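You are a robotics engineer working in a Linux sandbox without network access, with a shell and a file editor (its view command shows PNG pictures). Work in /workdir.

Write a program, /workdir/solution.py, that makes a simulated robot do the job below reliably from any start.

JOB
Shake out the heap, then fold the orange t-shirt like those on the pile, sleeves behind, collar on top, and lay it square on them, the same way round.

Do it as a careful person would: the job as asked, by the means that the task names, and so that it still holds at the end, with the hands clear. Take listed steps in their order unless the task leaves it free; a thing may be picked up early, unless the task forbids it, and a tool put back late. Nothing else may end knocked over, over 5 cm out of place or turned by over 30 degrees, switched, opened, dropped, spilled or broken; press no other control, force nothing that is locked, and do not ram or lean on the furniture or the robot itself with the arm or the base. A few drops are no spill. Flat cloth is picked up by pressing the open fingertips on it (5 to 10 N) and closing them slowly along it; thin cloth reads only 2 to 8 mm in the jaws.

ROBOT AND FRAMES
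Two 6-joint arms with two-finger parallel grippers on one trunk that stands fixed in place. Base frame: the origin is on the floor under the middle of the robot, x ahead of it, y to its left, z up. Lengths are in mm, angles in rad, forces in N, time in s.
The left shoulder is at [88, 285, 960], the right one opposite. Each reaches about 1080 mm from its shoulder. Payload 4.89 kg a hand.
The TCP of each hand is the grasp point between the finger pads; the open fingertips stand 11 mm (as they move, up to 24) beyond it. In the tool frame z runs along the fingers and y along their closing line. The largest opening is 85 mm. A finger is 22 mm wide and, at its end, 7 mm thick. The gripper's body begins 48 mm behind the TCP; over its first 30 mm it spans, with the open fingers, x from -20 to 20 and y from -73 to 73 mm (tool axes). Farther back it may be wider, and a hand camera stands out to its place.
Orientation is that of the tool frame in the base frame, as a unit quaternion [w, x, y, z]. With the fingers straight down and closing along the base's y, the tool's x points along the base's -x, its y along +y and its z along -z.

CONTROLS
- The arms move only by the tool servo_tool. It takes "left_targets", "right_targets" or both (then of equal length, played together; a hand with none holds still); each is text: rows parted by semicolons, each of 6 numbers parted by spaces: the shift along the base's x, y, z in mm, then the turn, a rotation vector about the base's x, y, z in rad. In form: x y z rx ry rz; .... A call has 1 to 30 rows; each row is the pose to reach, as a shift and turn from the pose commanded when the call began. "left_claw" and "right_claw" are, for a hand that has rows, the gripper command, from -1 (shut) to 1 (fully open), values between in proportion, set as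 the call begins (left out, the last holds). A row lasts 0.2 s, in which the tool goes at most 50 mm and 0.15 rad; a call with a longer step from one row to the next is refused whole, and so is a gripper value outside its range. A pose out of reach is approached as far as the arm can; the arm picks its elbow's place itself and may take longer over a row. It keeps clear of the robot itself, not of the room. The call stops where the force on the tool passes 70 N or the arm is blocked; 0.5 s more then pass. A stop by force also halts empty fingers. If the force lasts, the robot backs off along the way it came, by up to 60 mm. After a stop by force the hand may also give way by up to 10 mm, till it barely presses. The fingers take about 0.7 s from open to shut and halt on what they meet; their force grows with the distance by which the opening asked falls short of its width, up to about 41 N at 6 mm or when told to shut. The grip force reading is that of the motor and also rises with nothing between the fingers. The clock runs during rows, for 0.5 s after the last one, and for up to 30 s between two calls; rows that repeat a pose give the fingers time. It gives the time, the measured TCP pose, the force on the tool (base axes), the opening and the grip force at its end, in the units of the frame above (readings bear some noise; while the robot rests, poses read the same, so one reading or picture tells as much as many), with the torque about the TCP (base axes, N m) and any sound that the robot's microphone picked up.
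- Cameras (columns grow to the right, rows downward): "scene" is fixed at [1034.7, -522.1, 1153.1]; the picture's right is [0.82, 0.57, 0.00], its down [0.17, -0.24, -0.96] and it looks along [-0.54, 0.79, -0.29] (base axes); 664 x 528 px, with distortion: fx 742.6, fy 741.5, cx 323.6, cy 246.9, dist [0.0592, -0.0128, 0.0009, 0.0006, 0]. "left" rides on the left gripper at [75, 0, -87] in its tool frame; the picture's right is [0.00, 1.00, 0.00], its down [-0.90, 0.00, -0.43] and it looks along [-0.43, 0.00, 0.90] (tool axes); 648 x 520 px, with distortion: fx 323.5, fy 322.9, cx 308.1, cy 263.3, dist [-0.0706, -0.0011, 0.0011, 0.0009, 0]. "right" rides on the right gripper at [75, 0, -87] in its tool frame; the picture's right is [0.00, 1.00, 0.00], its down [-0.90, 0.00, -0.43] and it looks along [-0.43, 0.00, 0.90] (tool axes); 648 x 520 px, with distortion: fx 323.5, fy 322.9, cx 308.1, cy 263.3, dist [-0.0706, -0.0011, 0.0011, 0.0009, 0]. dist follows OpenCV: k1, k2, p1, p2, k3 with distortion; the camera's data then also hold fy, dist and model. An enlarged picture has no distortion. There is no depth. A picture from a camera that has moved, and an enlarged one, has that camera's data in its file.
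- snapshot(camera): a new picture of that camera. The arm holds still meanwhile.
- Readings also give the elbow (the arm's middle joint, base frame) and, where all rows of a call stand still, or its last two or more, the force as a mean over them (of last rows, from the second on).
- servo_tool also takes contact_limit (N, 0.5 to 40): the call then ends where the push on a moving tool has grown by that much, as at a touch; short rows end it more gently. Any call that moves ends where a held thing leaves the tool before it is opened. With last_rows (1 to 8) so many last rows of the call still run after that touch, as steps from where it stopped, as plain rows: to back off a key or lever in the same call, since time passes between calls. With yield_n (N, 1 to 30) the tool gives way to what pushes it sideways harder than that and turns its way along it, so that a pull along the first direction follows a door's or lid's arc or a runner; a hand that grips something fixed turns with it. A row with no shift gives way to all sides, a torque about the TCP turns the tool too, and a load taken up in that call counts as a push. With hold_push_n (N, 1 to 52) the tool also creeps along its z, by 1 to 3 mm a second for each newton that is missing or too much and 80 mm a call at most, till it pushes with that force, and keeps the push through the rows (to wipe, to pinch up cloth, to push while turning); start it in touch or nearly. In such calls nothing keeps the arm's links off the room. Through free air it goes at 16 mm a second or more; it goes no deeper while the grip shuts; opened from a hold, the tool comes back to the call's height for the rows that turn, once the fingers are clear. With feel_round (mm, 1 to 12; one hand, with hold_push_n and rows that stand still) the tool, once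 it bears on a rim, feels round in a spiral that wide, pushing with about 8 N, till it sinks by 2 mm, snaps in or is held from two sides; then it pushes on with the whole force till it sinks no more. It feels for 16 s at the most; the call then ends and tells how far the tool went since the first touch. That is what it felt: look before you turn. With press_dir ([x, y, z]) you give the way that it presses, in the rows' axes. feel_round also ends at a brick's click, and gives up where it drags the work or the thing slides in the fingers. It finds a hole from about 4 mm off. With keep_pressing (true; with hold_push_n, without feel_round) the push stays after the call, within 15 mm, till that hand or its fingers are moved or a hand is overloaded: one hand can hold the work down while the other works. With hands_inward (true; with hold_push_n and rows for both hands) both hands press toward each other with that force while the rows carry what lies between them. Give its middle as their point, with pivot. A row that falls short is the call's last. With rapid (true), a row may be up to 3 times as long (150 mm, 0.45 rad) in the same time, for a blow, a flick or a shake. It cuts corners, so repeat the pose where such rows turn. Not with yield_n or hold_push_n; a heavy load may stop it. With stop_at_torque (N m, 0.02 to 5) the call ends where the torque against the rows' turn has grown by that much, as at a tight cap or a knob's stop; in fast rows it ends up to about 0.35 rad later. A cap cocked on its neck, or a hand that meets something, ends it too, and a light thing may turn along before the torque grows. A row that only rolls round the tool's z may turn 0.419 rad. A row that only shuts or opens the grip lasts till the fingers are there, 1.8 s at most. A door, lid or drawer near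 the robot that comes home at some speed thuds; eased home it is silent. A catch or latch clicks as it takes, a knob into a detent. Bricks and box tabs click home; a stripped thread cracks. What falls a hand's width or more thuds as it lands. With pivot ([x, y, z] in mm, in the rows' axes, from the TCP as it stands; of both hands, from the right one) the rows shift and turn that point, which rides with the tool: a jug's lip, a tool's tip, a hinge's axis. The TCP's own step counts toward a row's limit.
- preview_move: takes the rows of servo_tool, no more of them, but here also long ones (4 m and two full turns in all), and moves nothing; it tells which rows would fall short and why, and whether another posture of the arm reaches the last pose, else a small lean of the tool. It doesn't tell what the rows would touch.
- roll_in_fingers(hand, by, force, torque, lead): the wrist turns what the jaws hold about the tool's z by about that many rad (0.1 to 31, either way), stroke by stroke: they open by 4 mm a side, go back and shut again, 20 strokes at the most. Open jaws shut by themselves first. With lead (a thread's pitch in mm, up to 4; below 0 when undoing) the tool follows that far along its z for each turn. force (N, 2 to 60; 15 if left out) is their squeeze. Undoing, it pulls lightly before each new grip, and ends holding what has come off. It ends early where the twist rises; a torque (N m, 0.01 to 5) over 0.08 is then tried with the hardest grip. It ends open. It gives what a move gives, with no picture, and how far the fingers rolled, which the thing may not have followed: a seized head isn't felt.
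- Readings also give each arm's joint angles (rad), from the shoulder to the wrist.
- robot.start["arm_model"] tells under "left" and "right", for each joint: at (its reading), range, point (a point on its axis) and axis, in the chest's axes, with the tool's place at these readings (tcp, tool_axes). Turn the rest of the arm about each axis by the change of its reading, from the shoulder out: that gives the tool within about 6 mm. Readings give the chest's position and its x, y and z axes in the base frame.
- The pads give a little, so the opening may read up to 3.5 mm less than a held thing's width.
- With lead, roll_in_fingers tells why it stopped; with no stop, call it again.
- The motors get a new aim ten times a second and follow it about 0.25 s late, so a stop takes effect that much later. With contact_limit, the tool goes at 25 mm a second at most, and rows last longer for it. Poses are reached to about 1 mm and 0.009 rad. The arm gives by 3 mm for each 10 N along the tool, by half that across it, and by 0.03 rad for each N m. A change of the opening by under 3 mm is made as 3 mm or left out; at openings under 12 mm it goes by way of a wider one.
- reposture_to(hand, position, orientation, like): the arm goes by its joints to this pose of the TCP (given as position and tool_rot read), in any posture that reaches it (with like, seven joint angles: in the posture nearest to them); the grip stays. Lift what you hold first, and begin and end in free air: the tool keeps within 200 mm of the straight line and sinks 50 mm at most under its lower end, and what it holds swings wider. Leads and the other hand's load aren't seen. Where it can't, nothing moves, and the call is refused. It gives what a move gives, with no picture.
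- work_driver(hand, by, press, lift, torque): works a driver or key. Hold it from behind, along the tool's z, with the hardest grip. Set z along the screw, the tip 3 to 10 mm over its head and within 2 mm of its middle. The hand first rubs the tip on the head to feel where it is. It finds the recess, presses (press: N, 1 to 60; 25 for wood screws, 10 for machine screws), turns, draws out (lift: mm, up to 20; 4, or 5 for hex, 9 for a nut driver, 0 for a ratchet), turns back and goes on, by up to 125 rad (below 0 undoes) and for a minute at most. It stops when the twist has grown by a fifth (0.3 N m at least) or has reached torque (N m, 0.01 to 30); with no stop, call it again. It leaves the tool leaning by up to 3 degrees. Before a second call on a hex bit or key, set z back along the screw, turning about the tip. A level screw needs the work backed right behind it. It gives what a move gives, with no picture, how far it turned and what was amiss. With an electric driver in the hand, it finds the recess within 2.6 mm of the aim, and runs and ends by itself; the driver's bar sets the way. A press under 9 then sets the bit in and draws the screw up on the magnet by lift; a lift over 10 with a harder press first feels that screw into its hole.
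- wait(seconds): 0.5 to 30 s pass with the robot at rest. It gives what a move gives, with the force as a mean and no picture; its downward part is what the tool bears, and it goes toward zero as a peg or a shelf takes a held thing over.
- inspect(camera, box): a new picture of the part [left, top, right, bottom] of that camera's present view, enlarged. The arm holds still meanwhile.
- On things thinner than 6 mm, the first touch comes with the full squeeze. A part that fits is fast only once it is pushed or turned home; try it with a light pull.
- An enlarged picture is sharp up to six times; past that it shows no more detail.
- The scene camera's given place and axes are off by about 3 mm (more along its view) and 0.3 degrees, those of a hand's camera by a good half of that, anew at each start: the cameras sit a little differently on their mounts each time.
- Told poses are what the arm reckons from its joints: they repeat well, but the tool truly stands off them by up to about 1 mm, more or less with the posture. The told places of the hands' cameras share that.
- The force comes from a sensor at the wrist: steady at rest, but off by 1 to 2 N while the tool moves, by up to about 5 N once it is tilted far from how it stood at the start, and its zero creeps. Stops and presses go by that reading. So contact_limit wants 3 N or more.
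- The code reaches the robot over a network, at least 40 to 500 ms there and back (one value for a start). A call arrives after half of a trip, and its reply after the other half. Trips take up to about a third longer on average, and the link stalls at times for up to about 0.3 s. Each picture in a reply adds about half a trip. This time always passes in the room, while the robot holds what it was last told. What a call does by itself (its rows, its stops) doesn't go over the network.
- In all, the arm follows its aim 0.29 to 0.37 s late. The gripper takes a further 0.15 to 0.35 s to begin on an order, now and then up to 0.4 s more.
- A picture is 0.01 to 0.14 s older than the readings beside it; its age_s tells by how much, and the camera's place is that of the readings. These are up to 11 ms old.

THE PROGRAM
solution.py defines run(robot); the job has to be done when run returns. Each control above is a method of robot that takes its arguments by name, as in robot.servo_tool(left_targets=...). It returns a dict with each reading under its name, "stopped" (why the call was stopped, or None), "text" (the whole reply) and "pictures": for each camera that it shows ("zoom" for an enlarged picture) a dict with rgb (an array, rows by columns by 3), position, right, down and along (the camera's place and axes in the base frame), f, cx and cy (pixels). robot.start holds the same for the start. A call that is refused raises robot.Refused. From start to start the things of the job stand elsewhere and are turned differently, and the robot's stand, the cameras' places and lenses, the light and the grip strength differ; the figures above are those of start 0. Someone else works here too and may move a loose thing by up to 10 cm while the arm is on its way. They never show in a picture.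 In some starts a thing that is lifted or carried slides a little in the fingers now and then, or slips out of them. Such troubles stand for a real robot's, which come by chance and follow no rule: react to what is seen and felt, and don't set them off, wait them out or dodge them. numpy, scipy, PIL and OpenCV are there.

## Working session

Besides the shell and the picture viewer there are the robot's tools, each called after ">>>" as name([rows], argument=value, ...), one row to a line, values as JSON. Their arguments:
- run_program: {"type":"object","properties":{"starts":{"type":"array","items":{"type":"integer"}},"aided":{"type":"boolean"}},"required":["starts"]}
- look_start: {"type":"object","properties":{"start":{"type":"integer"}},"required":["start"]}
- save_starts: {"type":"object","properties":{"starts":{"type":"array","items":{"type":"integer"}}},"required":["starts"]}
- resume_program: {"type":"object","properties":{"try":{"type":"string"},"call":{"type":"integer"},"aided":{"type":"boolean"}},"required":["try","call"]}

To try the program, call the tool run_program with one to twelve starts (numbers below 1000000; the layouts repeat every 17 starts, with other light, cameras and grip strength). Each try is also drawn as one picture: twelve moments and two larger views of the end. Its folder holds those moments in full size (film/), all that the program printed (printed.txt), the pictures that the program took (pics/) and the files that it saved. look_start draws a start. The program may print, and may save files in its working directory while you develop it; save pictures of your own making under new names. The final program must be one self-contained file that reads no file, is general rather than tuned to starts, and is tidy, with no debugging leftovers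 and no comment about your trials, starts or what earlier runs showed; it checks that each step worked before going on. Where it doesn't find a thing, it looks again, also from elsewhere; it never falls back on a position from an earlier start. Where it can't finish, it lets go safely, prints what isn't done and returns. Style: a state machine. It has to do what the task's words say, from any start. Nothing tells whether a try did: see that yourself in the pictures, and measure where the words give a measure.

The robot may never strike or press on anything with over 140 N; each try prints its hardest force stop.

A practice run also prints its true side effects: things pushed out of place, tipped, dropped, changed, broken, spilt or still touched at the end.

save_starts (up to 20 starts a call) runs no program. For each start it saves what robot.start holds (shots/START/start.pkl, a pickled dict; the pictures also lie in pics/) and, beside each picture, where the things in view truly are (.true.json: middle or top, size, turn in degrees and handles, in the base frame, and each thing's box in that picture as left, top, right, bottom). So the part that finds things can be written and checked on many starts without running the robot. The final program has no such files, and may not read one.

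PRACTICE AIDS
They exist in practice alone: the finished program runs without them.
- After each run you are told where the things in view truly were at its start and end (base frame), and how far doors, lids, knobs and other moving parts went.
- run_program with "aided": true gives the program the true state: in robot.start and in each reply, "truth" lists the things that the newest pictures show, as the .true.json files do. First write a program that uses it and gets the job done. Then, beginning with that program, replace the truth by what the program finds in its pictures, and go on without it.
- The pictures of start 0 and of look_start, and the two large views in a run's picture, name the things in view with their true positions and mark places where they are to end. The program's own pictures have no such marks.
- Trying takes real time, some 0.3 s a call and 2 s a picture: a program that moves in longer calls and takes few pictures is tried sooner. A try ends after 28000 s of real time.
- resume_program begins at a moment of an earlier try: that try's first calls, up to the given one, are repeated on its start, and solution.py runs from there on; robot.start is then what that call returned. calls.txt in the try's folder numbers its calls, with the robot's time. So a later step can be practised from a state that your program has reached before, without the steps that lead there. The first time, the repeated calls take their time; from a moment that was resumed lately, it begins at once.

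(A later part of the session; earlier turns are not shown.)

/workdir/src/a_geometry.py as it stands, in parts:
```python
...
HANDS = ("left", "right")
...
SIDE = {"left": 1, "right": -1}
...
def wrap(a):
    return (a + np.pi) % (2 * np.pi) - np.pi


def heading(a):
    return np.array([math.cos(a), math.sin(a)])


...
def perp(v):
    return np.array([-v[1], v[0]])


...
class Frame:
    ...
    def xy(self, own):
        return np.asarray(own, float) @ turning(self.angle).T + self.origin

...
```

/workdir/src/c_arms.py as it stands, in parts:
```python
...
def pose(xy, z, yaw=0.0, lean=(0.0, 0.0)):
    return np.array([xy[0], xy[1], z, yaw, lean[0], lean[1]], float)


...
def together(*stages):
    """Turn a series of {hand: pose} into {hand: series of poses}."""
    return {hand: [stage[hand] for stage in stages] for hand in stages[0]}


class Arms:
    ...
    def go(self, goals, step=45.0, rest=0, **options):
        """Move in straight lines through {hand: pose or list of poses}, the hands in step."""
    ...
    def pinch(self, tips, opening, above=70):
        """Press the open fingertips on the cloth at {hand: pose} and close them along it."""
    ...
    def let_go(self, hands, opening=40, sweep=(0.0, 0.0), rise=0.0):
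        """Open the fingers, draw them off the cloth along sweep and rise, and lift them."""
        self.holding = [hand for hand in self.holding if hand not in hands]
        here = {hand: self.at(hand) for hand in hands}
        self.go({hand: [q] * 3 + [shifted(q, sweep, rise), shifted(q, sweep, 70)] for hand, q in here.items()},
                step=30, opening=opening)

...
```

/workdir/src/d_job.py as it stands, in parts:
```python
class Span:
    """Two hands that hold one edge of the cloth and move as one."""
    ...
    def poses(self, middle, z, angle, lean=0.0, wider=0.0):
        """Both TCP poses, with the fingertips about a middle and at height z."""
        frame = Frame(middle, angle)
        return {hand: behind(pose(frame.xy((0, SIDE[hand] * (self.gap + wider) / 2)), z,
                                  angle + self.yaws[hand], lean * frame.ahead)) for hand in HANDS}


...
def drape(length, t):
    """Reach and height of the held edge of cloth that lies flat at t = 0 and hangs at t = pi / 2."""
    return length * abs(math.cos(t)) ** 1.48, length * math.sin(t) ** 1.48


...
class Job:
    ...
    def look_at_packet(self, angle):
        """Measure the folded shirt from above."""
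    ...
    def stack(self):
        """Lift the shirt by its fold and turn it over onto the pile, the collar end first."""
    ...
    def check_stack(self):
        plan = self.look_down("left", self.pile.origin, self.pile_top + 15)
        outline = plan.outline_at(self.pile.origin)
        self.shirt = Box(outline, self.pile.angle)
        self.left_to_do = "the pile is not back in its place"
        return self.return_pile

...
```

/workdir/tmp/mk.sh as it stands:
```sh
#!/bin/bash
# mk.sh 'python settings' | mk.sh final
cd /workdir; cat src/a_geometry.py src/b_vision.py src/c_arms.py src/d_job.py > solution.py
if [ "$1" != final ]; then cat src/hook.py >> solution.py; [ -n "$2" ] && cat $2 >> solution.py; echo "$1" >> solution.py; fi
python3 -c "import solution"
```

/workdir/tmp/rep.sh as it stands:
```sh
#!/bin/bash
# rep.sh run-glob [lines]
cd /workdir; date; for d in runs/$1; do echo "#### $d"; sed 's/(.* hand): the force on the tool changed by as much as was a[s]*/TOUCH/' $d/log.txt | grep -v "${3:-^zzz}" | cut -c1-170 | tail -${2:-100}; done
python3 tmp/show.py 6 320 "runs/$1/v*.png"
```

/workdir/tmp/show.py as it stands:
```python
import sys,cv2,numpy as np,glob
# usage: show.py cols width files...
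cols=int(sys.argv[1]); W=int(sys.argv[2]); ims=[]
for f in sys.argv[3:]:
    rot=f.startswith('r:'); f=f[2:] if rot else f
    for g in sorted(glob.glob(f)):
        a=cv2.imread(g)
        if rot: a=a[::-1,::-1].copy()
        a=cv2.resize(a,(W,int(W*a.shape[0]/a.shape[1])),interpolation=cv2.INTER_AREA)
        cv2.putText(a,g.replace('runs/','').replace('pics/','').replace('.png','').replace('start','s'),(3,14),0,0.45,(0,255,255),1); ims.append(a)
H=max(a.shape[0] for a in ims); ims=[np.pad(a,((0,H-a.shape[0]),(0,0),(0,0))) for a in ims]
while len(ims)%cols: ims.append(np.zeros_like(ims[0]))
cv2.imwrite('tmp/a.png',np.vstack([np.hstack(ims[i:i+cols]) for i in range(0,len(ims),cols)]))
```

```bash
cd /workdir && cat src/d_job.py
```

```text
class Span:
    """Two hands that hold one edge of the cloth and move as one."""

    def __init__(self, arms):
        left, right = (arms.at(hand)[:2] for hand in HANDS)
        self.middle = (left + right) / 2
        self.gap = norm(left - right)
        self.angle = angle_of(left - right) - np.pi / 2
        self.yaws = {hand: arms.at(hand)[3] - self.angle for hand in HANDS}

    def poses(self, middle, z, angle, lean=0.0, wider=0.0):
        """Both TCP poses, with the fingertips about a middle and at height z."""
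        frame = Frame(middle, angle)
        return {hand: behind(pose(frame.xy((0, SIDE[hand] * (self.gap + wider) / 2)), z,
                                  angle + self.yaws[hand], lean * frame.ahead)) for hand in HANDS}


def arch(count):
    """Shares of the way and of the height along a half turn of cloth about a fold."""
    return [((1 - math.cos(t)) / 2, math.sin(t)) for t in np.linspace(0, np.pi, count + 1)[1:]]


def drape(length, t):
    """Reach and height of the held edge of cloth that lies flat at t = 0 and hangs at t = pi / 2."""
    return length * abs(math.cos(t)) ** 1.48, length * math.sin(t) ** 1.48


# ---------------------------------------------------------------- the job

TABLE_HEIGHT, PILE_HEIGHT = 730.0, 42.0      # first guesses; both are felt before they matter
BENCH_VIEW = [90, 0, 530, 353]               # the part of a hand's picture that is clear of the fingers
FLAT = Pattern()
FOLDED = Pattern({1: 89, -1: 89}, 220)
MOST_VISITS = 14


def find_mat(plans):
    """The x of the mat's near edge and the y of its right and left ends, or None."""
    mat, seen = (np.any([getattr(plan, name) for plan in plans], axis=0) for name in ("mat", "seen"))
    columns = np.flatnonzero(mat.sum(axis=0) > 40)
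    rows = mat.argmax(axis=0)[columns]
    edged = seen[np.maximum(rows - 8, 0), columns]
    if edged.sum() < 150:
        return None
    near = np.percentile(rows[edged], 35)
    columns = columns[rows < near + 40]
    (x, right), (_, left) = to_xy([(columns.min(), near), (columns.max(), near)])
    return x, right, left


def find_folded(plan):
    """The fit of the folded shirt that shows its print, or None."""
    fits = [find_pattern(FOLDED, outline) for outline in outlines(plan.cloth, 25000) if plan.shows_print(outline)]
    fits = [fit for fit in fits if fit.match > 0.3 and fit.cover > 0.8 and plan.shows_print(fit.polygon)]
    return max(fits, key=lambda fit: fit.match, default=None)


class Job:
    """The states of the job. Each is a method that returns the next state, or None at the end."""

    def __init__(self, robot):
        self.arms = Arms(robot)
        self.visits = Counter()
        self.table = TABLE_HEIGHT
        self.pile_top = TABLE_HEIGHT + PILE_HEIGHT
        self.mat_end = None       # y of the mat's left end
        self.bench = None         # the place of work, from the middle of its near edge
        self.pile = None          # the pile as last seen
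        self.home = None          # where the pile belongs, while it is away from there
        self.where = None         # where the shirt was last seen or put
        self.shirt = None         # its last Fit or Box
        self.folds = {}           # the side folds made so far
        self.grips = {}           # the fingertip poses for the next pinch
        self.spreads = 0          # how often it was spread since it was last shaken out
        self.left_to_do = "the shirt is not shaken out, folded or laid on the pile"

    def run(self, state=None):
        state = state or self.survey
        try:
            while state:
                self.visits[state.__name__] += 1
                if self.visits[state.__name__] > MOST_VISITS:
                    raise GiveUp(f"too many attempts at '{state.__name__}'")
                state = self.attempt(state)
            print("Done: the shirt lies folded on the pile.")
        except GiveUp as reason:
            self.stand_down()
            print(f"Not done: {self.left_to_do} ({reason}).")

    def attempt(self, state):
        try:
            return state()
        except Missed as miss:
            print(f"{state.__name__}: {miss}")
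            return state
        except Trouble as trouble:
            print(f"{state.__name__}: {trouble}")
            return self.recover

    # ------------------------------------------------------------ looking

    def parked(self, hand):
        return pose(self.bench.xy((-30, 380 * SIDE[hand])), self.table + 220, self.bench.angle)

    def park(self, *hands):
        self.arms.go({hand: self.parked(hand) for hand in hands}, opening=OPEN)

    def look_at_bench(self, hand="right", across=-20):
        """The plan of the bench and the shirt's outline in it."""
        view = pose(self.bench.xy((50, across)), self.table + 470, self.bench.angle, 0.13 * self.bench.ahead)
        goals = {hand: view}
        if not self.arms.holding:
            goals[OTHER[hand]] = self.parked(OTHER[hand])
        self.arms.go(goals, opening=OPEN)
        plan = Plan(self.arms.picture(hand, BENCH_VIEW), self.table + 4)
        return plan, plan.outline_at(self.where, without=filled(self.pile.polygon, 25))

    def look_down(self, hand, point, surface):
        """The plan of a surface from a camera plumb over a point."""
        for lean in np.arange(0, 1.0, 0.03):
            view = pose(point, surface + 410, -SIDE[hand] * np.pi / 2, (lean, 0.27 * SIDE[hand]))
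            view[:3] -= rotation(view).apply(CAMERA_IN_TOOL)
            if spare_reach(hand, view) > 8:
                break
        self.arms.go({hand: view, OTHER[hand]: self.parked(OTHER[hand])}, rest=1, opening=OPEN)
        return Plan(self.arms.picture(hand), surface)

    def look_at_pile(self, surface):
        """Measure the pile from above, following it if it is not where it was."""
        point = self.pile.origin
        for aside in ((0, 0), (0, -100), (-100, 0), (0, 60)):
            plan = self.look_down("left", point + aside, surface - 12)
            fit = find_folded(plan)
            if fit is None:
                continue
            outline = outlines(plan.cloth & filled(fit.polygon, 40))[0]
            box = Box(outline, fit.angle)
            if box.own(plan.printed(fit.polygon).mean(axis=0))[0] > 0:
                box = Box(outline, fit.angle + np.pi)
            if norm(box.origin - point - aside) < 45:
                return plan, box
            point = box.origin
        raise Trouble("the pile is not in sight")

    # ------------------------------------------------------------ finding things

    def survey(self):
        """Find the mat, the pile and the shirt, and choose the place of work."""
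        pictures = []
        for x, lean in ((640, 0.13), (600, -0.35), (680, 0.45)):
            self.arms.go({hand: pose((x, 180 + 200 * SIDE[hand]), self.table + 470, 0, (lean, 0)) for hand in HANDS},
                         rest=1, opening=OPEN)
            pictures += [self.arms.picture(hand) for hand in HANDS]
            plans = [Plan(picture, self.table) for picture in pictures]
            mat = find_mat(plans)
            piles = [fit for fit in (find_folded(Plan(picture, self.pile_top - 20)) for picture in pictures) if fit]
            if mat is None or not piles:
                continue
            pile = max(piles, key=lambda fit: fit.match)
            heaps = [outline for plan in plans for outline in outlines(plan.cloth & ~filled(pile.polygon, 60), 12000)]
            if heaps:
                break
        else:
            raise GiveUp("the mat, the pile or the shirt is not in sight")
        near, right, self.mat_end = mat
        self.where = np.mean([centroid(outline) for outline in heaps], axis=0)
        self.pile = Frame(centroid(pile.polygon), pile.angle)
        self.bench = Frame((near, max(min(0, pile.polygon[:, 1].min() - 300), right + 250)), 0)
        return self.measure

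    def measure(self):
        """Feel the heights of the pile and the table, and take the pile's size."""
        _, self.pile = self.look_at_pile(self.pile_top)
        self.pile_top = self.arms.touch("left", self.pressing_pose(self.pile_top), 25)
        plan, self.pile = self.look_at_pile(self.pile_top)
        spot = self.bench.xy((60, -200))
        self.table = self.arms.touch("right", pose(spot, self.table), 25)
        return self.find_end

    def pressing_pose(self, z):
        """On the pile, with the arm kept back from the table's end."""
        back = np.clip(self.pile.origin[1] + 155 - self.mat_end, 0, 45)
        return pose(self.pile.origin - (0, back), z, self.pile.angle - np.pi / 2)

    # ------------------------------------------------------------ shaking out

    def find_end(self):
        """Choose the end of the heap that lies farthest out, on the side away from the pile."""
        for _ in range(3):
            hand = "left" if self.where[1] > -80 else "right"
            plan = self.look_down(hand, self.where, self.table + 10)
            outline = plan.outline_at(self.where, without=filled(self.pile.polygon, 25))
            if outline is None:
                return self.survey
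            was, self.where = self.where, centroid(outline)
            if norm(self.where - was) < 50:
                break
        ends = outline[np.argsort(-distances(outline, self.where) - 0.15 * distances(outline, self.pile.origin))][::8]
        for end in ends:
            inward = unit(outline[distances(outline, end) < 50].mean(axis=0) - end)
            point = end + 32 * inward
            if self.bench.own(point)[0] < 10 or depth_in(self.pile.polygon, point) > -45:
                continue
            for hand in HANDS:
                tips = pinch_pose(hand, point, self.table, inward)
                if tips is not None:
                    self.grips = {hand: tips}
                    return self.pick_up
        raise GiveUp("the shirt lies out of reach")

    def pick_up(self):
        (hand,) = self.grips
        self.park(OTHER[hand])
        try:
            self.arms.pinch(self.grips, 40, above=140)
        except Missed:
            return self.find_end
        return self.shake_out

    def shake_out(self):
        """Let the shirt hang from one hand, shake it, and trail it along the bench."""
        (hand,) = self.arms.holding
        side, here = SIDE[hand], self.arms.at(hand)

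        def over(across, height, yaw, lean=(0, 0)):
            return pose(self.bench.xy((130, side * across)), self.table + height, self.bench.angle - side * yaw, lean)

        aside = shifted(self.parked(OTHER[hand]), self.bench.xy((-60, -100 * side)) - self.bench.origin, 50)
        self.arms.go({hand: [pose(here[:2], max(here[2], self.table + 220), here[3]), over(60, 570, 0.4)],
                      OTHER[hand]: aside}, opening=OPEN)
        self.arms.shake(80)
        self.arms.go({hand: over(-280, 550, 0.5, (0.4, -0.5 * side))}, rest=2)
        self.arms.go({hand: [over(-250, 410, 0.5), over(0, 170, 0.4), over(235, 45, 0.3)]}, step=40)
        self.where, self.spreads = self.bench.xy((130, 0)), 0
        return self.draw_out

    def draw_out(self):
        """Take the trailing corner too, pull the shirt taut between the hands and lay it out."""
        (holder,) = self.arms.holding
        hand = OTHER[holder]
        _, outline = self.look_at_bench(hand, 120 * SIDE[hand])
        if outline is None:
            raise Trouble("the trailing corner is not in sight")
        end = outline[np.argmax(distances(outline, self.arms.position(holder)[:2]))]
        inward = unit(outline[distances(outline, end) < 50].mean(axis=0) - end)
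        tips = pinch_pose(hand, end + 20 * inward, self.table, perp(inward))
        if tips is None:
            raise Trouble("the trailing corner is out of reach")
        self.arms.pinch({hand: tips}, 40, above=90)
        span = self.stretch(290)
        if span.gap < 370:
            self.arms.let_go([holder])
            return self.shake_out
        self.lay(span, 290, 355, 35)
        return self.judge

    def stretch(self, hanging):
        """Lift what both hands hold over the bench and move them apart till it is taut."""
        span, middle, angle = Span(self.arms), self.bench.xy((150, 0)), self.bench.angle
        z = self.table + hanging + 36
        self.arms.go(together(span.poses(0.7 * span.middle + 0.3 * middle, self.table + 146, span.angle),
                              span.poses(middle, z, angle)), step=40)
        for _ in range(4):
            if self.arms.go(Span(self.arms).poses(middle, z, angle, wider=70), contact_limit=3):
                break
        span = Span(self.arms)
        span.gap -= 6
        return span

    def lay(self, span, hanging, start, end):
        """Lower hanging cloth while drawing it from one depth on the bench to another."""
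        def at(depth, height):
            return span.poses(self.bench.xy((depth, 0)), self.table + height, self.bench.angle)

        way = np.sign(end - start)
        self.arms.go(at(start, hanging + 36), step=40, rest=2)
        self.arms.go(together(at(start + 20 * way, hanging - 34), at(end - 30 * way, 39), at(end, 14)), step=35)
        self.arms.let_go(HANDS)
        self.where = self.bench.xy((170, 0))

    def judge(self):
        """See how the shirt lies and choose what it needs next."""
        plan, outline = self.look_at_bench()
        if outline is None:
            return self.survey
        self.where, self.folds = centroid(outline), {}
        self.shirt = fit = find_pattern(FLAT, outline)
        if fit.match < 0.27 or fit.cover < 0.5 or fit.outside > 3000:
            return self.find_end
        back_up = not plan.shows_print(outline)
        if back_up and self.lies_flat(fit):
            self.left_to_do = "the shirt is not folded or laid on the pile"
            return self.fold_side
        # Each hand needs the half of the shirt that lies on its side once the shirt is face down.
        sides = {hand: SIDE[hand] * (1 if back_up else -1) for hand in HANDS}
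        self.grips = self.sleeve_grips(fit, sides)
        if self.grips and self.spreads < 3:
            return self.spread
        self.grips = self.corner_grip(fit, sides)
        return self.pick_up if self.grips else self.find_end

    def sleeve_grips(self, fit, sides):
        """Pinches on the tops of both sleeves, if the shoulders lie open and the hands need not cross."""
        if max(fit.agrees_at(on_shoulder_line(70 * side), 70) for side in (1, -1)) < 0.6:
            return None
        edges = {hand: fit.edge_near(on_shoulder_line(165 * sides[hand]), 8) for hand in HANDS}
        if unit(edges["left"][0] - edges["right"][0]) @ self.bench.left < 0.4:
            return None
        grips = {hand: pinch_pose(hand, point, self.table, normal, self.bench.angle - 0.8 * SIDE[hand])
                 for hand, (point, normal) in edges.items()}
        return grips if all(tips is not None for tips in grips.values()) else None

    def corner_grip(self, fit, sides):
        """A pinch on a corner of the hem, if one lies open."""
        seen = {hand: fit.agrees_at(HEM_CORNER * [1, sides[hand]]) for hand in HANDS}
        for hand in sorted(HANDS, key=seen.get, reverse=True):
            point, normal = fit.edge_near(HEM_CORNER * [1, sides[hand]], 18)
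            tips = pinch_pose(hand, point, self.table, perp(normal))
            if seen[hand] > 0.4 and tips is not None:
                return {hand: tips}
        return None

    def lies_flat(self, fit):
        hem = self.bench.own(fit.xy((-SHIRT_LENGTH, 0)))
        placed = abs(wrap(fit.angle - self.bench.angle)) < 0.15 and 0 < hem[0] < 75 and abs(hem[1]) < 60
        sleeves = min(fit.agrees_at(SLEEVE_TIP * [1, side], 100) for side in (1, -1))
        corners = min(fit.agrees_at(HEM_CORNER * [1, side], 70) for side in (1, -1))
        return placed and fit.match > 0.68 and fit.cover > 0.94 and sleeves > 0.5 and corners > 0.7

    def spread(self):
        """Hold the shirt by both sleeves, shake it and lay it face down, collar away."""
        try:
            self.arms.pinch(self.grips, 30, above=90)
        except Missed:
            return self.judge
        self.spreads += 1
        span = self.stretch(390)
        self.arms.shake(110)
        self.lay(span, 390, -30, 365)
        return self.judge

    # ------------------------------------------------------------ folding

    def look_at_folds(self):
        """Follow the shirt through its side folds; one that went wrong shows in the outline."""
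        _, outline = self.look_at_bench()
        if outline is None:
            raise Trouble("the shirt is not in sight")
        self.shirt = fit = Fit(Pattern(self.folds), outline, self.shirt)
        if fit.match < 0.55 or fit.cover < 0.9 or fit.outside > 2500:
            raise Trouble("the shirt is not folded neatly")
        own = fit.own(outline)
        for side in self.folds:
            edge = (side * own[:, 1] > 40) & (own[:, 0] < -60) & (own[:, 0] > 30 - SHIRT_LENGTH)
            self.folds[side] = float(np.median(side * own[edge, 1]))
        return fit, own

    def fold_side(self):
        """Fold one side with its sleeve onto the back."""
        fit, own = self.look_at_folds()
        side = -1 if 1 in self.folds else 1
        half = self.pile.width / 2 - 1
        line = half + np.clip(half - self.folds.get(-side, half), -8, 8)
        far, near = HANDS if side == 1 else HANDS[::-1]
        tip = own[np.argmax(own @ unit((0.3, side)))]
        points = {far: fit.xy(tip - (15, 14 * side)), near: fit.edge_near((HEM_CORNER + (22, 0)) * [1, side], 8)[0]}
        tips = {far: pose(points[far], self.table, fit.angle, 0.3 * fit.ahead),
                near: pose(points[near], self.table, fit.angle, 0.25 * fit.ahead)}
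        self.arms.pinch(tips, 26)
        paths = {}
        for hand, lands in ((far, 16), (near, 10)):
            way = 2 * (side * fit.own(points[hand])[1] - line - 1.5)
            paths[hand] = [behind(shifted(tips[hand], -side * fit.left * way * share, lands * share + 0.4 * way * height))
                           for share, height in arch(8)]
        self.arms.go(paths, step=25)
        self.arms.let_go(HANDS, 30)
        self.folds[side] = line
        return self.fold_hem if len(self.folds) == 2 else self.fold_side

    def fold_hem(self):
        """Draw the shirt nearer by its hem and lay the hem over onto the shoulders."""
        fit, own = self.look_at_folds()
        middle = (self.folds[1] - self.folds[-1]) / 2
        hem = np.median(own[(np.abs(own[:, 1] - middle) < 75) & (own[:, 0] < -300), 0])
        grip = fit.xy((hem + 8, middle))
        self.arms.pinch({hand: pose(grip + 70 * SIDE[hand] * fit.left, self.table, fit.angle - SIDE[hand] * np.pi / 2)
                         for hand in HANDS}, 30)
        span = Span(self.arms)
        start = grip - fit.ahead * max(self.bench.own(fit.origin)[0] - 300, 30)
        way = 2 * (-hem - self.pile.length) - 62
        self.arms.go(together(span.poses(grip - 15 * fit.ahead, self.table + 15, fit.angle),
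                              span.poses(start, self.table + 15, fit.angle)), step=30)
        self.arms.go(together(*(span.poses(start + fit.ahead * way * share, self.table + 15 + 8 * share + 135 * height,
                                           fit.angle) for share, height in arch(10))), step=35)
        self.arms.let_go(HANDS, 30, sweep=35 * fit.ahead)
        self.where = start + fit.ahead * (way - 60)
        self.left_to_do = "the shirt is not laid on the pile"
        return self.turn_shirt

    def look_at_packet(self, angle):
        """Measure the folded shirt from above."""
        for _ in range(3):
            plan = self.look_down("right", self.where, self.table + 15)
            outline = plan.outline_at(self.where, without=filled(self.pile.polygon, 20))
            if outline is None:
                break
            was, self.shirt = self.where, Box(outline, angle)
            self.where = self.shirt.origin
            if norm(self.where - was) > 45:
                continue
            if np.abs(self.shirt.size - self.pile.size).max() > 24 or self.shirt.sticks_out > 18:
                raise Trouble("the shirt is not folded neatly")
            return self.shirt
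        raise Trouble("the shirt is not in sight")

    def turn_shirt(self):
        """Turn the folded shirt round on the table, so that its fold is away."""
        box = self.look_at_packet(self.shirt.angle)
        place = self.bench.xy((200, -130))
        turn = wrap(self.bench.angle - box.angle) - np.pi
        self.arms.touch("right", pose(box.origin, self.table + 22, box.angle + np.pi / 2), 24)
        self.arms.slide("right", 3, place - box.origin, turn)
        self.where, self.shirt = place, Frame(place, box.angle + turn)
        return self.fetch_pile

    # ------------------------------------------------------------ stacking

    def move_pile(self, place, top):
        self.arms.touch("left", self.pressing_pose(top), 30)
        self.arms.slide("left", 8, place - self.pile.origin)
        self.pile = Frame(place, self.pile.angle)

    def fetch_pile(self):
        """Slide the pile to where both hands reach over it."""
        _, self.pile = self.look_at_pile(self.pile_top)
        place = self.bench.xy((160, 150))
        if norm(self.pile.origin - place) < 30:
            return self.stack
        if self.home is None:
            self.home = self.pile
        self.move_pile(place, self.pile_top)
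        return self.fetch_pile

    def stack(self):
        """Lift the shirt by its fold and turn it over onto the pile, the collar end first."""
        box, pile = self.look_at_packet(self.shirt.angle), self.pile
        angle = float(wrap(box.angle + np.pi))
        away = heading(angle)
        grip = box.origin + away * (box.length / 2 - 14)
        self.arms.pinch({hand: pose(grip + 70 * SIDE[hand] * perp(away), self.table + 8, angle - SIDE[hand] * np.pi / 2)
                         for hand in HANDS}, 44)
        span, length = Span(self.arms), box.length - 16
        tail, top = grip - away * length, self.pile_top + length + 30
        rise = [span.poses(tail + away * (drape(length, t)[0] + 10 * t), self.table + 8 + drape(length, t)[1], angle,
                           wider=2 * t) for t in np.linspace(0, np.pi / 2, 6)[1:]]
        self.arms.go(together(*rise, span.poses(tail + 30 * away, top, angle, 0.3, 4)), step=30)
        tail = pile.xy((pile.length / 2 - 3, 0))
        self.arms.go(span.poses(tail + 5 * pile.ahead, top, pile.angle, 0.8, 4), step=30, rest=2)
        fall = [span.poses(tail - pile.ahead * drape(length, t)[0], self.pile_top + 10 + drape(length, t)[1] - 6.4 * t,
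                           pile.angle, 0.95 - 0.1 * t, 4) for t in np.linspace(1.45, 0, 8)]
        self.arms.go(together(*fall), step=25)
        self.arms.let_go(HANDS, 26, sweep=-42 * pile.ahead, rise=10)
        return self.check_stack

    def check_stack(self):
        plan = self.look_down("left", self.pile.origin, self.pile_top + 15)
        outline = plan.outline_at(self.pile.origin)
        self.shirt = Box(outline, self.pile.angle)
        self.left_to_do = "the pile is not back in its place"
        return self.return_pile

    def return_pile(self):
        """Slide the pile back to where it stood."""
        _, self.pile = self.look_at_pile(self.pile_top + 15)
        if norm(self.pile.origin - self.home.origin) > 25:
            self.move_pile(self.home.origin, self.pile_top + 22)
            return self.return_pile
        self.home = None
        self.park(*HANDS)
        return None

    # ------------------------------------------------------------ after trouble

    def recover(self):
        arms = self.arms
        if len(arms.holding) == 2:
            arms.let_go(["right"])
        if arms.holding:
            return self.shake_out
        arms.let_go(HANDS, OPEN)
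        return self.judge if self.bench else self.survey

    def stand_down(self):
        self.arms.let_go(HANDS, OPEN)


def run(robot):
    Job(robot).run()
```

```bash
cd /workdir && ls runs/023_start32 runs/023_start32/film && tmp/rep.sh '023_*' 90
```

```text
runs/023_start32:
calls.txt
film
film.png
log.txt
pics
printed.txt
solution.py
state_103_fetch_pile.pkl
state_105_stack.pkl
state_114_check_stack.pkl
state_116_return_pile.pkl
state_123_return_pile.pkl
state_65_judge.pkl
state_67_fold_side.pkl
state_74_fold_side.pkl
state_81_fold_hem.pkl
state_89_turn_shirt.pkl
state_96_fetch_pile.pkl
v067_judge.png
v069_fold_side.png
v076_fold_side.png
v083_fold_hem.png
v091_turn_shirt.png
v098_fetch_pile.png
v105_fetch_pile.png
v107_stack.png
v116_check_stack.png
v118_return_pile.png
v125_return_pile.png

runs/023_start32/film:
00_161s.png
01_171s.png
02_183s.png
03_194s.png
04_206s.png
05_217s.png
06_234s.png
07_249s.png
08_265s.png
09_280s.png
10_295s.png
11_309s.png
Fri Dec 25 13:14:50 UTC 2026
#### runs/023_start32
== judge (after call 65) table 730.5 top 771.5 
66 r1 t163  L[561, 381, 951] y0.00 l0.00 F[0, 0, 0] w85.1 R[641, -19, 1200] y0.00 l0.13 F[0, 0, -1] w85.1
   fit m0.82 c0.99 o1360 a2 [1036, -2]
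== fold_side (after call 67) table 730.5 top 771.5 
68 r2 t164  L[562, 379, 950] y0.00 l0.00 F[0, 0, 1] w85.1 R[642, -20, 1201] y0.00 l0.13 F[0, 0, -1] w85.1
   fit m0.82 c0.99 o1396 a2 [1036, -2]
70 r6 t168  L[898, 232, 761] y0.03 l0.30 F[1, 0, 0] w26.4 R[612, 126, 761] y0.03 l0.24 F[0, 1, 0] w25.6
71 r10 t169  L[901, 232, 757] y0.03 l0.30 F[-1, 0, 9] w26.4 R[614, 126, 758] y0.03 l0.25 F[-2, 0, 8] w26.0
72 r16 t171  L[902, 231, 758] y0.03 l0.30 F[1, -1, 7] w2.1 R[614, 126, 758] y0.03 l0.25 F[0, 0, 7] w2.1
73 r33 t176  L[909, -64, 764] y0.03 l0.30 F[1, 1, 0] w2.1 R[617, 21, 761] y0.04 l0.25 F[0, 1, 3] w2.1
74 r42 t179  L[910, -64, 833] y0.04 l0.31 F[1, 0, 0] w30.0 R[617, 20, 829] y0.04 l0.25 F[0, 1, -1] w30.0
== fold_side (after call 74) table 730.5 top 771.5 {1: np.float64(88.65109087502466)}
75 r44 t183  L[562, 380, 951] y-0.00 l0.01 F[0, 0, 0] w85.1 R[642, -20, 1200] y0.00 l0.13 F[0, 1, -1] w85.1
   fit m0.84 c0.97 o4 a0 [1031, -9]
77 r48 t187  L[606, -144, 762] y-0.01 l0.25 F[1, 0, 1] w26.0 R[896, -232, 761] y-0.02 l0.30 F[-1, 1, 0] w25.6
78 r52 t188  L[608, -144, 757] y-0.01 l0.25 F[-1, 0, 8] w26.0 R[899, -231, 758] y-0.02 l0.30 F[-2, 0, 7] w25.6
79 r59 t190  L[609, -144, 758] y-0.01 l0.25 F[0, 2, 8] w2.5 R[899, -231, 758] y-0.02 l0.31 F[1, 1, 7] w2.1
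80 r74 t194  L[609, -48, 760] y-0.02 l0.24 F[1, 0, 2] w2.1 R[902, 29, 764] y-0.01 l0.29 F[0, 1, -1] w2.1
81 r84 t197  L[609, -48, 829] y-0.02 l0.24 F[1, 1, -1] w30.0 R[902, 28, 833] y-0.01 l0.29 F[0, 0, -1] w30.0
== fold_hem (after call 81) table 730.5 top 771.5 {1: 84.75664032548909, -1: np.float64(92.54554142456024)}
82 r85 t200  L[561, 380, 951] y-0.00 l0.01 F[0, 0, 0] w84.7 R[642, -20, 1201] y-0.00 l0.13 F[0, 0, 0] w85.1
   fit m0.90 c0.97 o16 a1 [1027, -4]
84 r89 t204  L[594, 48, 762] y-1.53 l0.01 F[0, 0, 1] w30.0 R[599, -92, 762] y1.60 l0.00 F[0, 0, 0] w30.4
85 r94 t206  L[595, 47, 759] y-1.53 l0.01 F[0, 0, 2] w30.0 R[599, -92, 758] y1.60 l0.00 F[-1, 0, 4] w30.4
86 r103 t208  L[595, 47, 759] y-1.53 l0.01 F[1, 0, 7] w1.5 R[600, -91, 758] y1.60 l0.01 F[0, 0, 7] w2.5
87 r110 t209  L[458, 44, 767] y-1.53 l0.00 F[1, 0, 0] w1.5 R[463, -96, 766] y1.60 l0.00 F[1, 1, 0] w2.5
88 r128 t214  L[833, 55, 778] y-1.53 l0.00 F[0, 0, 1] w1.5 R[838, -82, 777] y1.60 l0.00 F[0, -1, 1] w2.5
89 r139 t217  L[868, 56, 847] y-1.53 l0.01 F[0, 0, 0] w29.6 R[873, -81, 848] y1.60 l0.00 F[0, 0, 0] w30.4
== turn_shirt (after call 89) table 730.5 top 771.5 {1: 82.38843792851495, -1: 89.57281257538891}
90 r143 t221  L[562, 380, 951] y-0.00 l0.01 F[0, 0, 0] w85.1 R[798, 34, 1054] y1.58 l0.36 F[-1, 1, -1] w84.7
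   box [766, -14] [221, 179] a2.2 out4
92 r144 t223  R[766, -14, 787] y1.61 l0.00 F[0, 0, 0] w84.7
93 r153 t226 TOUCH R[767, -14, 750] y1.61 l0.00 F[0, 0, 3] w84.7
94 r160 t227  R[767, -14, 751] y1.61 l0.00 F[0, 0, 3] w84.7
95 r198 t234  R[792, -130, 750] y-1.57 l0.00 F[0, 1, 3] w84.7
96 r203 t235  R[792, -130, 819] y-1.57 l0.00 F[0, 0, 0] w84.7
== fetch_pile (after call 96) table 730.5 top 771.5 {1: 82.38843792851495, -1: 89.57281257538891}
97 r205 t238  L[848, 471, 1066] y-1.57 l0.27 F[2, 0, -2] w85.1 R[562, -379, 951] y-0.01 l0.00 F[0, 0, 0] w84.7
   fit m0.90 c0.98 o0 a14 [958, 547]
   box [849, 520] [221, 179] a14.6 out3
99 r206 t241  L[849, 521, 813] y-1.32 l0.00 F[0, 0, 0] w85.1
100 r208 t243 TOUCH L[849, 520, 782] y-1.32 l0.00 F[0, 0, 0] w85.1
101 r209 t245  L[849, 520, 778] y-1.32 l0.00 F[0, 0, 4] w85.1
102 r215 t249  L[752, 151, 776] y-1.32 l0.01 F[0, 5, 8] w86.1
103 r216 t251  L[751, 149, 843] y-1.32 l0.01 F[1, 0, 0] w85.1
== fetch_pile (after call 103) table 730.5 top 771.5 {1: 82.38843792851495, -1: 89.57281257538891}
104 r217 t253  L[752, 102, 1066] y-1.57 l0.27 F[2, 1, -1] w85.1 R[562, -380, 951] y0.00 l0.00 F[0, 0, 0] w84.7
   fit m0.90 c0.98 o0 a13 [866, 188]
   box [756, 162] [221, 180] a13.9 out3
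== stack (after call 105) table 730.5 top 771.5 {1: 82.38843792851495, -1: 89.57281257538891}
106 r220 t257  L[563, 380, 951] y-0.00 l0.00 F[0, 0, 0] w85.1 R[793, -81, 1052] y1.57 l0.27 F[0, 0, 0] w84.7
   box [800, -134] [220, 179] a-176.0 out4
108 r224 t261  L[891, -57, 768] y-1.50 l0.16 F[0, 0, 2] w44.5 R[900, -198, 768] y1.63 l0.01 F[0, 0, 0] w44.8
109 r231 t262  L[891, -58, 765] y-1.50 l0.16 F[0, 0, 3] w44.5 R[900, -198, 762] y1.63 l0.01 F[1, 0, 2] w44.8
110 r246 t265  L[892, -58, 763] y-1.50 l0.16 F[0, 0, 7] w3.6 R[900, -198, 762] y1.63 l0.00 F[0, 1, 7] w6.8
111 r271 t269  L[710, -68, 1025] y-1.49 l0.30 F[1, 0, 0] w3.6 R[720, -212, 1025] y1.65 l0.30 F[-1, 1, -1] w6.8
112 r294 t273  L[832, 254, 1022] y-1.32 l0.80 F[4, 0, -2] w3.6 R[865, 114, 1022] y1.82 l0.81 F[0, 2, -3] w6.5
113 r330 t277  L[625, 204, 797] y-1.32 l0.96 F[4, 2, 3] w3.6 R[661, 64, 796] y1.82 l0.96 F[1, 3, 0] w6.5
114 r344 t280  L[585, 194, 866] y-1.31 l0.95 F[4, 1, -2] w26.4 R[620, 54, 865] y1.82 l0.95 F[0, 2, -3] w26.4
== check_stack (after call 114) table 730.5 top 771.5 {1: 82.38843792851495, -1: 89.57281257538891}
115 r346 t285  L[756, 112, 1092] y-1.58 l0.27 F[2, 1, -1] w85.1 R[562, -380, 951] y-0.01 l0.00 F[0, 0, 0] w85.1
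   box [757, 162] [240, 196] a10.6 out17
== return_pile (after call 116) table 730.5 top 771.5 {1: 82.38843792851495, -1: 89.57281257538891}
117 r347 t286  L[756, 113, 1081] y-1.57 l0.27 F[2, 1, -1] w85.1 R[562, -380, 950] y0.00 l0.00 F[0, 0, 0] w85.1
   fit m0.58 c0.96 o9996 a99 [705, 274]
   box [742, 169] [222, 219] a99.9 out4
119 r350 t291  L[742, 168, 834] y0.17 l0.01 F[0, 0, 1] w85.1
120 r360 t294 TOUCH L[742, 169, 791] y0.17 l0.00 F[1, 0, 4] w85.1
121 r368 t295  L[742, 169, 790] y0.17 l0.00 F[1, 0, 6] w85.1
122 r392 t300  L[849, 519, 789] y0.17 l0.01 F[-1, -4, 7] w86.1
123 r397 t301  L[848, 520, 856] y0.17 l0.00 F[0, 0, 0] w85.1
== return_pile (after call 123) table 730.5 top 771.5 {1: 82.38843792851495, -1: 89.57281257538891}
124 r400 t305  L[849, 471, 1080] y-1.56 l0.27 F[2, 1, -1] w85.1 R[562, -380, 950] y0.00 l0.00 F[0, 0, 0] w85.1
   fit m0.58 c0.96 o9716 a99 [811, 618]
   box [848, 511] [217, 219] a99.9 out3
126 r403 t309  L[562, 380, 951] y-0.00 l0.01 F[1, 0, 1] w85.1 R[562, -380, 950] y-0.00 l0.00 F[0, 0, 0] w85.1
PRINT Done: the shirt lies folded on the pile.
```

View /workdir/tmp/a.png

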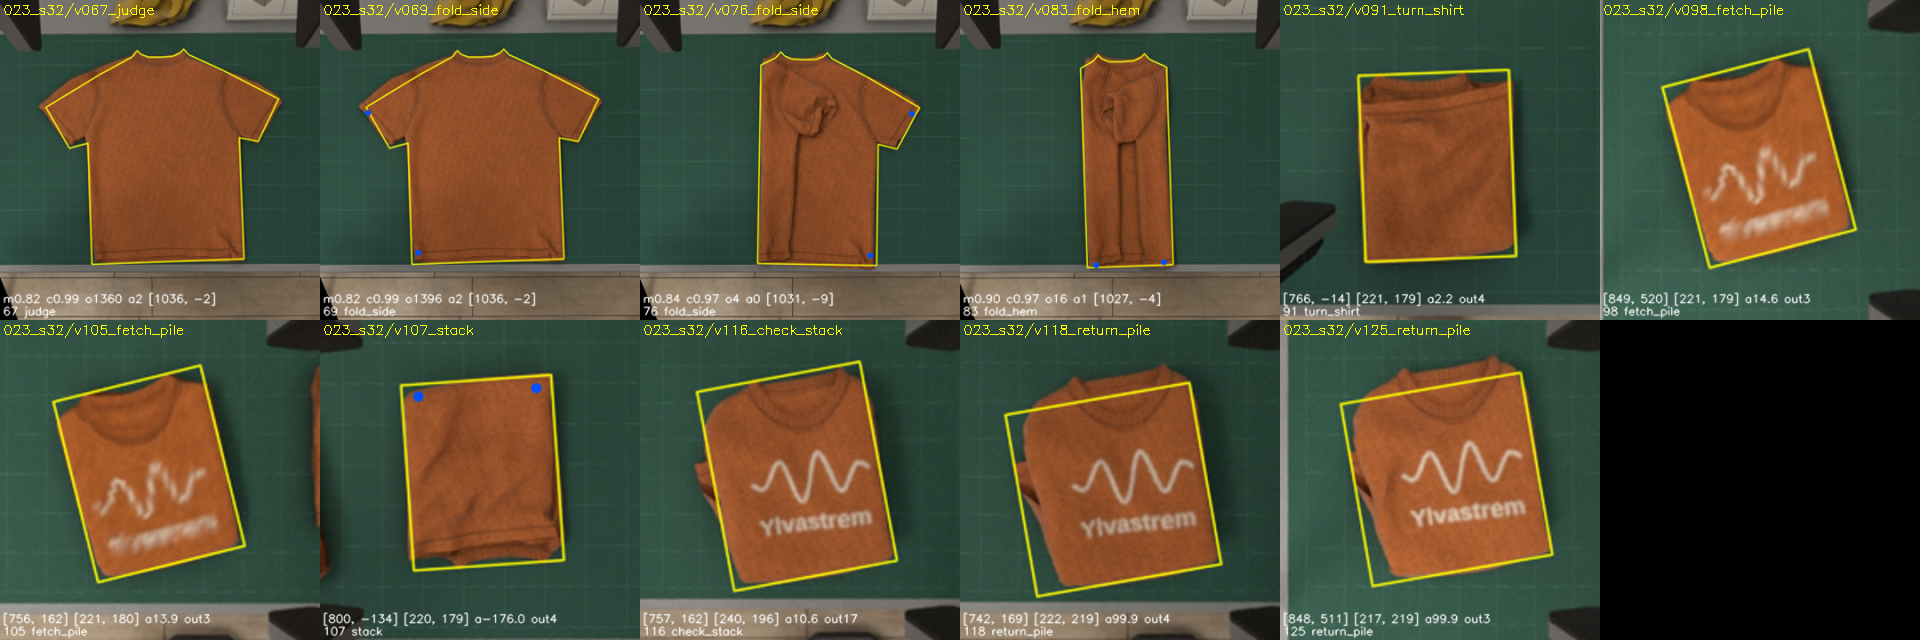

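```bash
cd /workdir && head -3 runs/023_start32/calls.txt | cut -c1-200; sed -n '100,108p' runs/023_start32/calls.txt | cut -c1-140; ls runs; nproc; cat tmp/off.py; cat shots/0/*.true.json | head -120
```

```text
1 2.1 s servo_tool
2 2.3 s snapshot
3 2.5 s snapshot
100 243.3 s servo_tool
101 244.7 s servo_tool
102 249.4 s servo_tool
103 250.6 s servo_tool
104 252.8 s servo_tool
105 252.9 s snapshot
106 256.9 s servo_tool
107 257.0 s snapshot
108 260.9 s servo_tool
002_start0
003_start0
003_start2
003_start5
003_start8
004_start0
004_start11
004_start12
004_start15
004_start16
004_start2
004_start5
004_start8
005_start0
005_start1
005_start10
005_start11
005_start12
005_start13
005_start15
005_start2
005_start4
005_start5
005_start8
005_start9
006_start9
007_start10
008_start9
009_start9
010_start9
011_start9
012_start9
013_start9
014_start9
015_start9
016_start9
017_start9
018_start9
019_start0
019_start1
019_start10
019_start11
019_start12
019_start13
019_start14
019_start4
019_start5
019_start7
019_start8
019_start9
020_start24
020_start26
021_start17
021_start18
021_start19
021_start21
021_start22
021_start25
021_start27
021_start29
021_start32
022_start32
023_start32
2
import sys,json,glob,math,cv2,numpy as np
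sys.path.insert(0,'/workdir')
exec(''.join(open(f'/workdir/src/{f}.py').read() for f in('a_geometry','b_vision','c_arms','d_job')))
def I(v): return np.round(v).astype(int).tolist()
def pic(path):
    d=json.load(open(path[:-4]+'.json')); d['rgb']=cv2.imread(path)[:,:,::-1].copy(); return dcat: 'shots/0/*.true.json': No such file or directory
```

View /workdir/runs/023_start32/film.png

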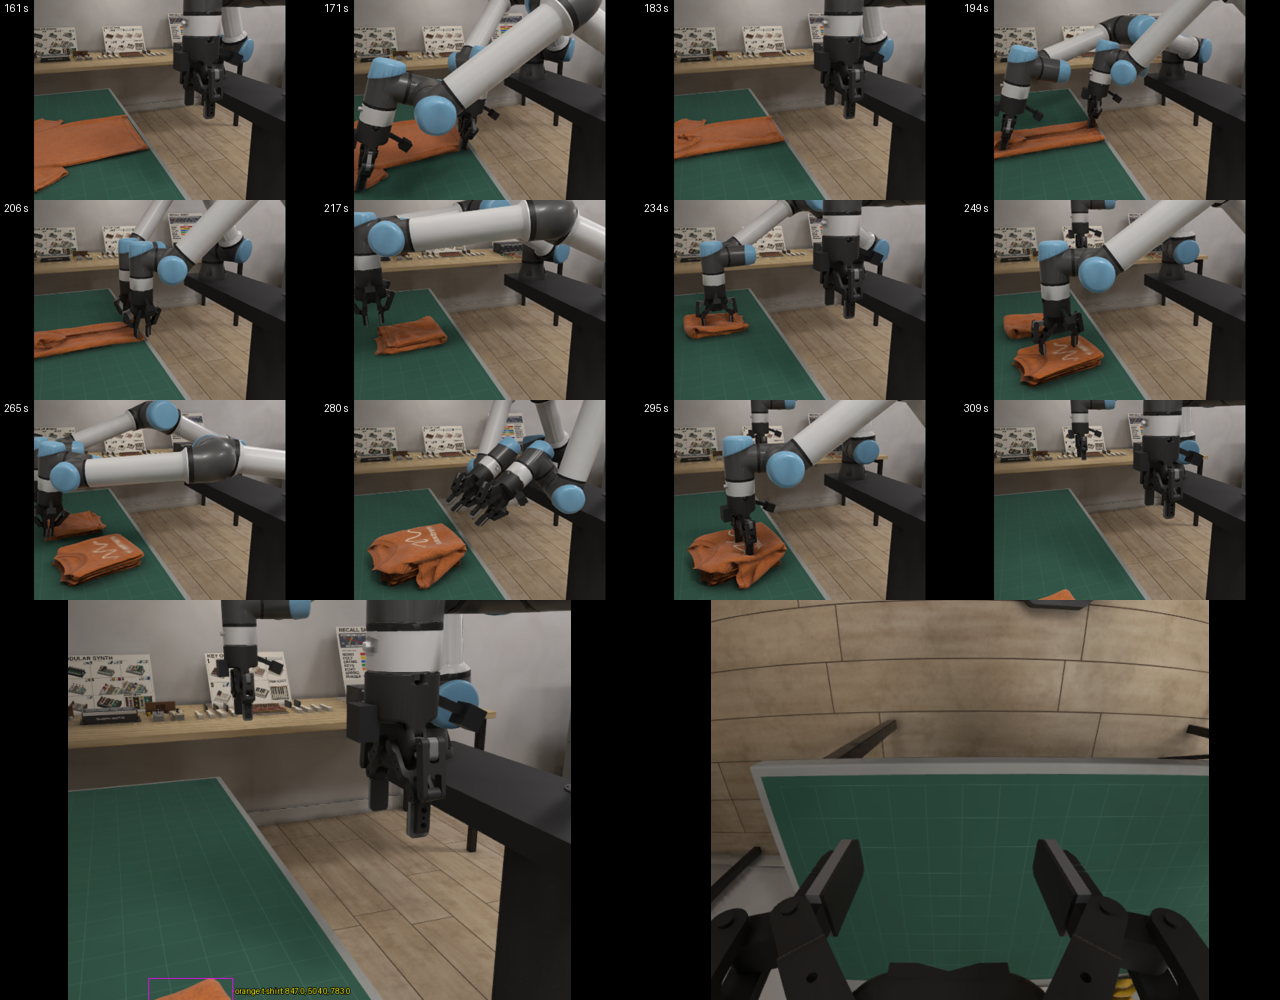

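```bash
cd /workdir && python3 - <<'E'
import re
s=open('src/d_job.py').read()
a=s.index('    def stack(self):'); b=s.index('    def check_stack(self):')
s=s[:a]+'''    def stack(self):
        """Lift the shirt by all its layers at the shoulders and turn it over onto the pile."""
        box, pile = self.look_at_packet(self.shirt.angle), self.pile
        angle = float(wrap(box.angle + np.pi))
        away = heading(angle)
        length = box.length - 30
        tail = box.origin + away * box.length / 2
        self.arms.pinch({hand: pose(tail - length * away + 68 * SIDE[hand] * perp(away), self.table + 8,
                                    angle - SIDE[hand] * np.pi / 2) for hand in HANDS}, 44)
        span, top = Span(self.arms), self.pile_top + length + 35
        rise = [span.poses(tail - away * (drape(length, t)[0] + 10 * t), self.table + 8 + drape(length, t)[1], angle,
                           wider=2 * t) for t in np.linspace(0, np.pi / 2, 6)[1:]]
        self.arms.go(together(*rise, span.poses(tail - 30 * away, top, angle, 0, 4)), step=30)
        tail = pile.xy((8 - pile.length / 2, 0))
        self.arms.go(span.poses(tail - 5 * pile.ahead, top, pile.angle, 0, 4), step=30, rest=2)
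        fall = [span.poses(tail + pile.ahead * drape(length - 8, t)[0], self.pile_top + 12 + drape(length, t)[1] - 6.4 * t,
                           pile.angle, 0, 4) for t in np.linspace(1.45, 0, 8)]
        self.arms.go(together(*fall), step=25)
        self.arms.let_go(HANDS, 30, sweep=35 * pile.ahead, rise=5)
        return self.check_stack

'''+s[b:]
open('src/d_job.py','w').write(s)
E
tmp/mk.sh "STOP={'recover':0,'return_pile':0}; LIMIT=400; RESUME='/workdir/runs/023_start32/state_105_stack.pkl'"
```

```text
(no output)
```

>>> resume_program(try="023_start32", call=105)

```text
start 32: the program ran to its end; ended at 285 s after 11 calls; force stops 0; side effects: merch pile was pushed out of place; picture: runs/024_start32/film.png
truly, at the start (base frame, mm): orange t-shirt middle [824.0, 155.0, 762.0], its own corners (two of the hem, then the upper outer ends) [[748.0, 133.0, 731.0], [817.0, 157.0, 731.0], [894.0, 69.0, 731.0], [753.0, 218.0, 731.0]], the middle of its top edge [911.0, 151.0, 735.0], 20% lying open
truly, at the end (base frame, mm): orange t-shirt middle [767.0, 133.0, 790.0], its own corners (two of the hem, then the upper outer ends) [[841.0, 225.0, 794.0], [855.0, 181.0, 787.0], [737.0, 99.0, 816.0], [742.0, 154.0, 799.0]], the middle of its top edge [826.0, 61.0, 801.0], 29% lying open; folded orange t-shirt middle [758.0, 158.0, 761.0], turned -77.0 degrees; folded orange t-shirt middle [771.0, 160.0, 740.0], turned -79.0 degrees
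```

```bash
cd /workdir && tmp/rep.sh '024_*' 90;  python3 tmp/show.py 3 600 'runs/024_*/v*.png' 'runs/024_*/film/0[5-9]*' 'runs/024_*/film/10*'
```

```text
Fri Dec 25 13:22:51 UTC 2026
#### runs/024_start32
== stack (after call 105) table 730.5 top 771.5 {1: 82.38843792851495, -1: 89.57281257538891}
106 r245 t257  L[562, 380, 950] y0.01 l0.01 F[0, 0, 0] w85.1 R[792, -80, 1052] y1.57 l0.27 F[0, 0, 1] w84.7
   box [800, -134] [220, 179] a-176.1 out4
108 r249 t261  L[715, -71, 769] y-1.51 l0.01 F[0, 0, 1] w44.5 R[725, -208, 769] y1.64 l0.00 F[0, 0, 0] w44.8
109 r255 t262  L[715, -71, 764] y-1.51 l0.01 F[1, 1, 1] w44.5 R[725, -208, 762] y1.64 l0.00 F[1, 0, 2] w44.8
110 r272 t265  L[716, -71, 762] y-1.51 l0.01 F[0, 1, 6] w4.0 R[725, -208, 762] y1.64 l0.01 F[2, 2, 7] w5.1
111 r295 t269  L[875, -58, 1017] y-1.51 l0.30 F[0, 0, 0] w4.0 R[885, -199, 1017] y1.64 l0.01 F[-1, 0, 0] w5.1
112 r313 t273  L[635, 204, 1020] y-1.33 l0.00 F[0, 0, 0] w4.0 R[669, 68, 1020] y1.82 l0.01 F[1, 0, 0] w5.1
113 r340 t276  L[817, 249, 808] y-1.33 l0.01 F[0, -1, 2] w4.0 R[850, 113, 809] y1.82 l0.16 F[-2, 0, 4] w5.1
114 r365 t280  L[851, 257, 877] y-1.33 l0.00 F[0, 0, 0] w30.0 R[885, 121, 877] y1.82 l0.34 F[0, 1, -1] w30.0
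== check_stack (after call 114) table 730.5 top 771.5 {1: 82.38843792851495, -1: 89.57281257538891}
115 r371 t284  L[756, 113, 1092] y-1.58 l0.27 F[2, 0, -1] w84.7 R[562, -380, 950] y0.00 l0.00 F[0, 0, 0] w85.1
   box [768, 151] [223, 211] a15.3 out10
== return_pile (after call 116) table 730.5 top 771.5 {1: 82.38843792851495, -1: 89.57281257538891}
stop at return_pile
```

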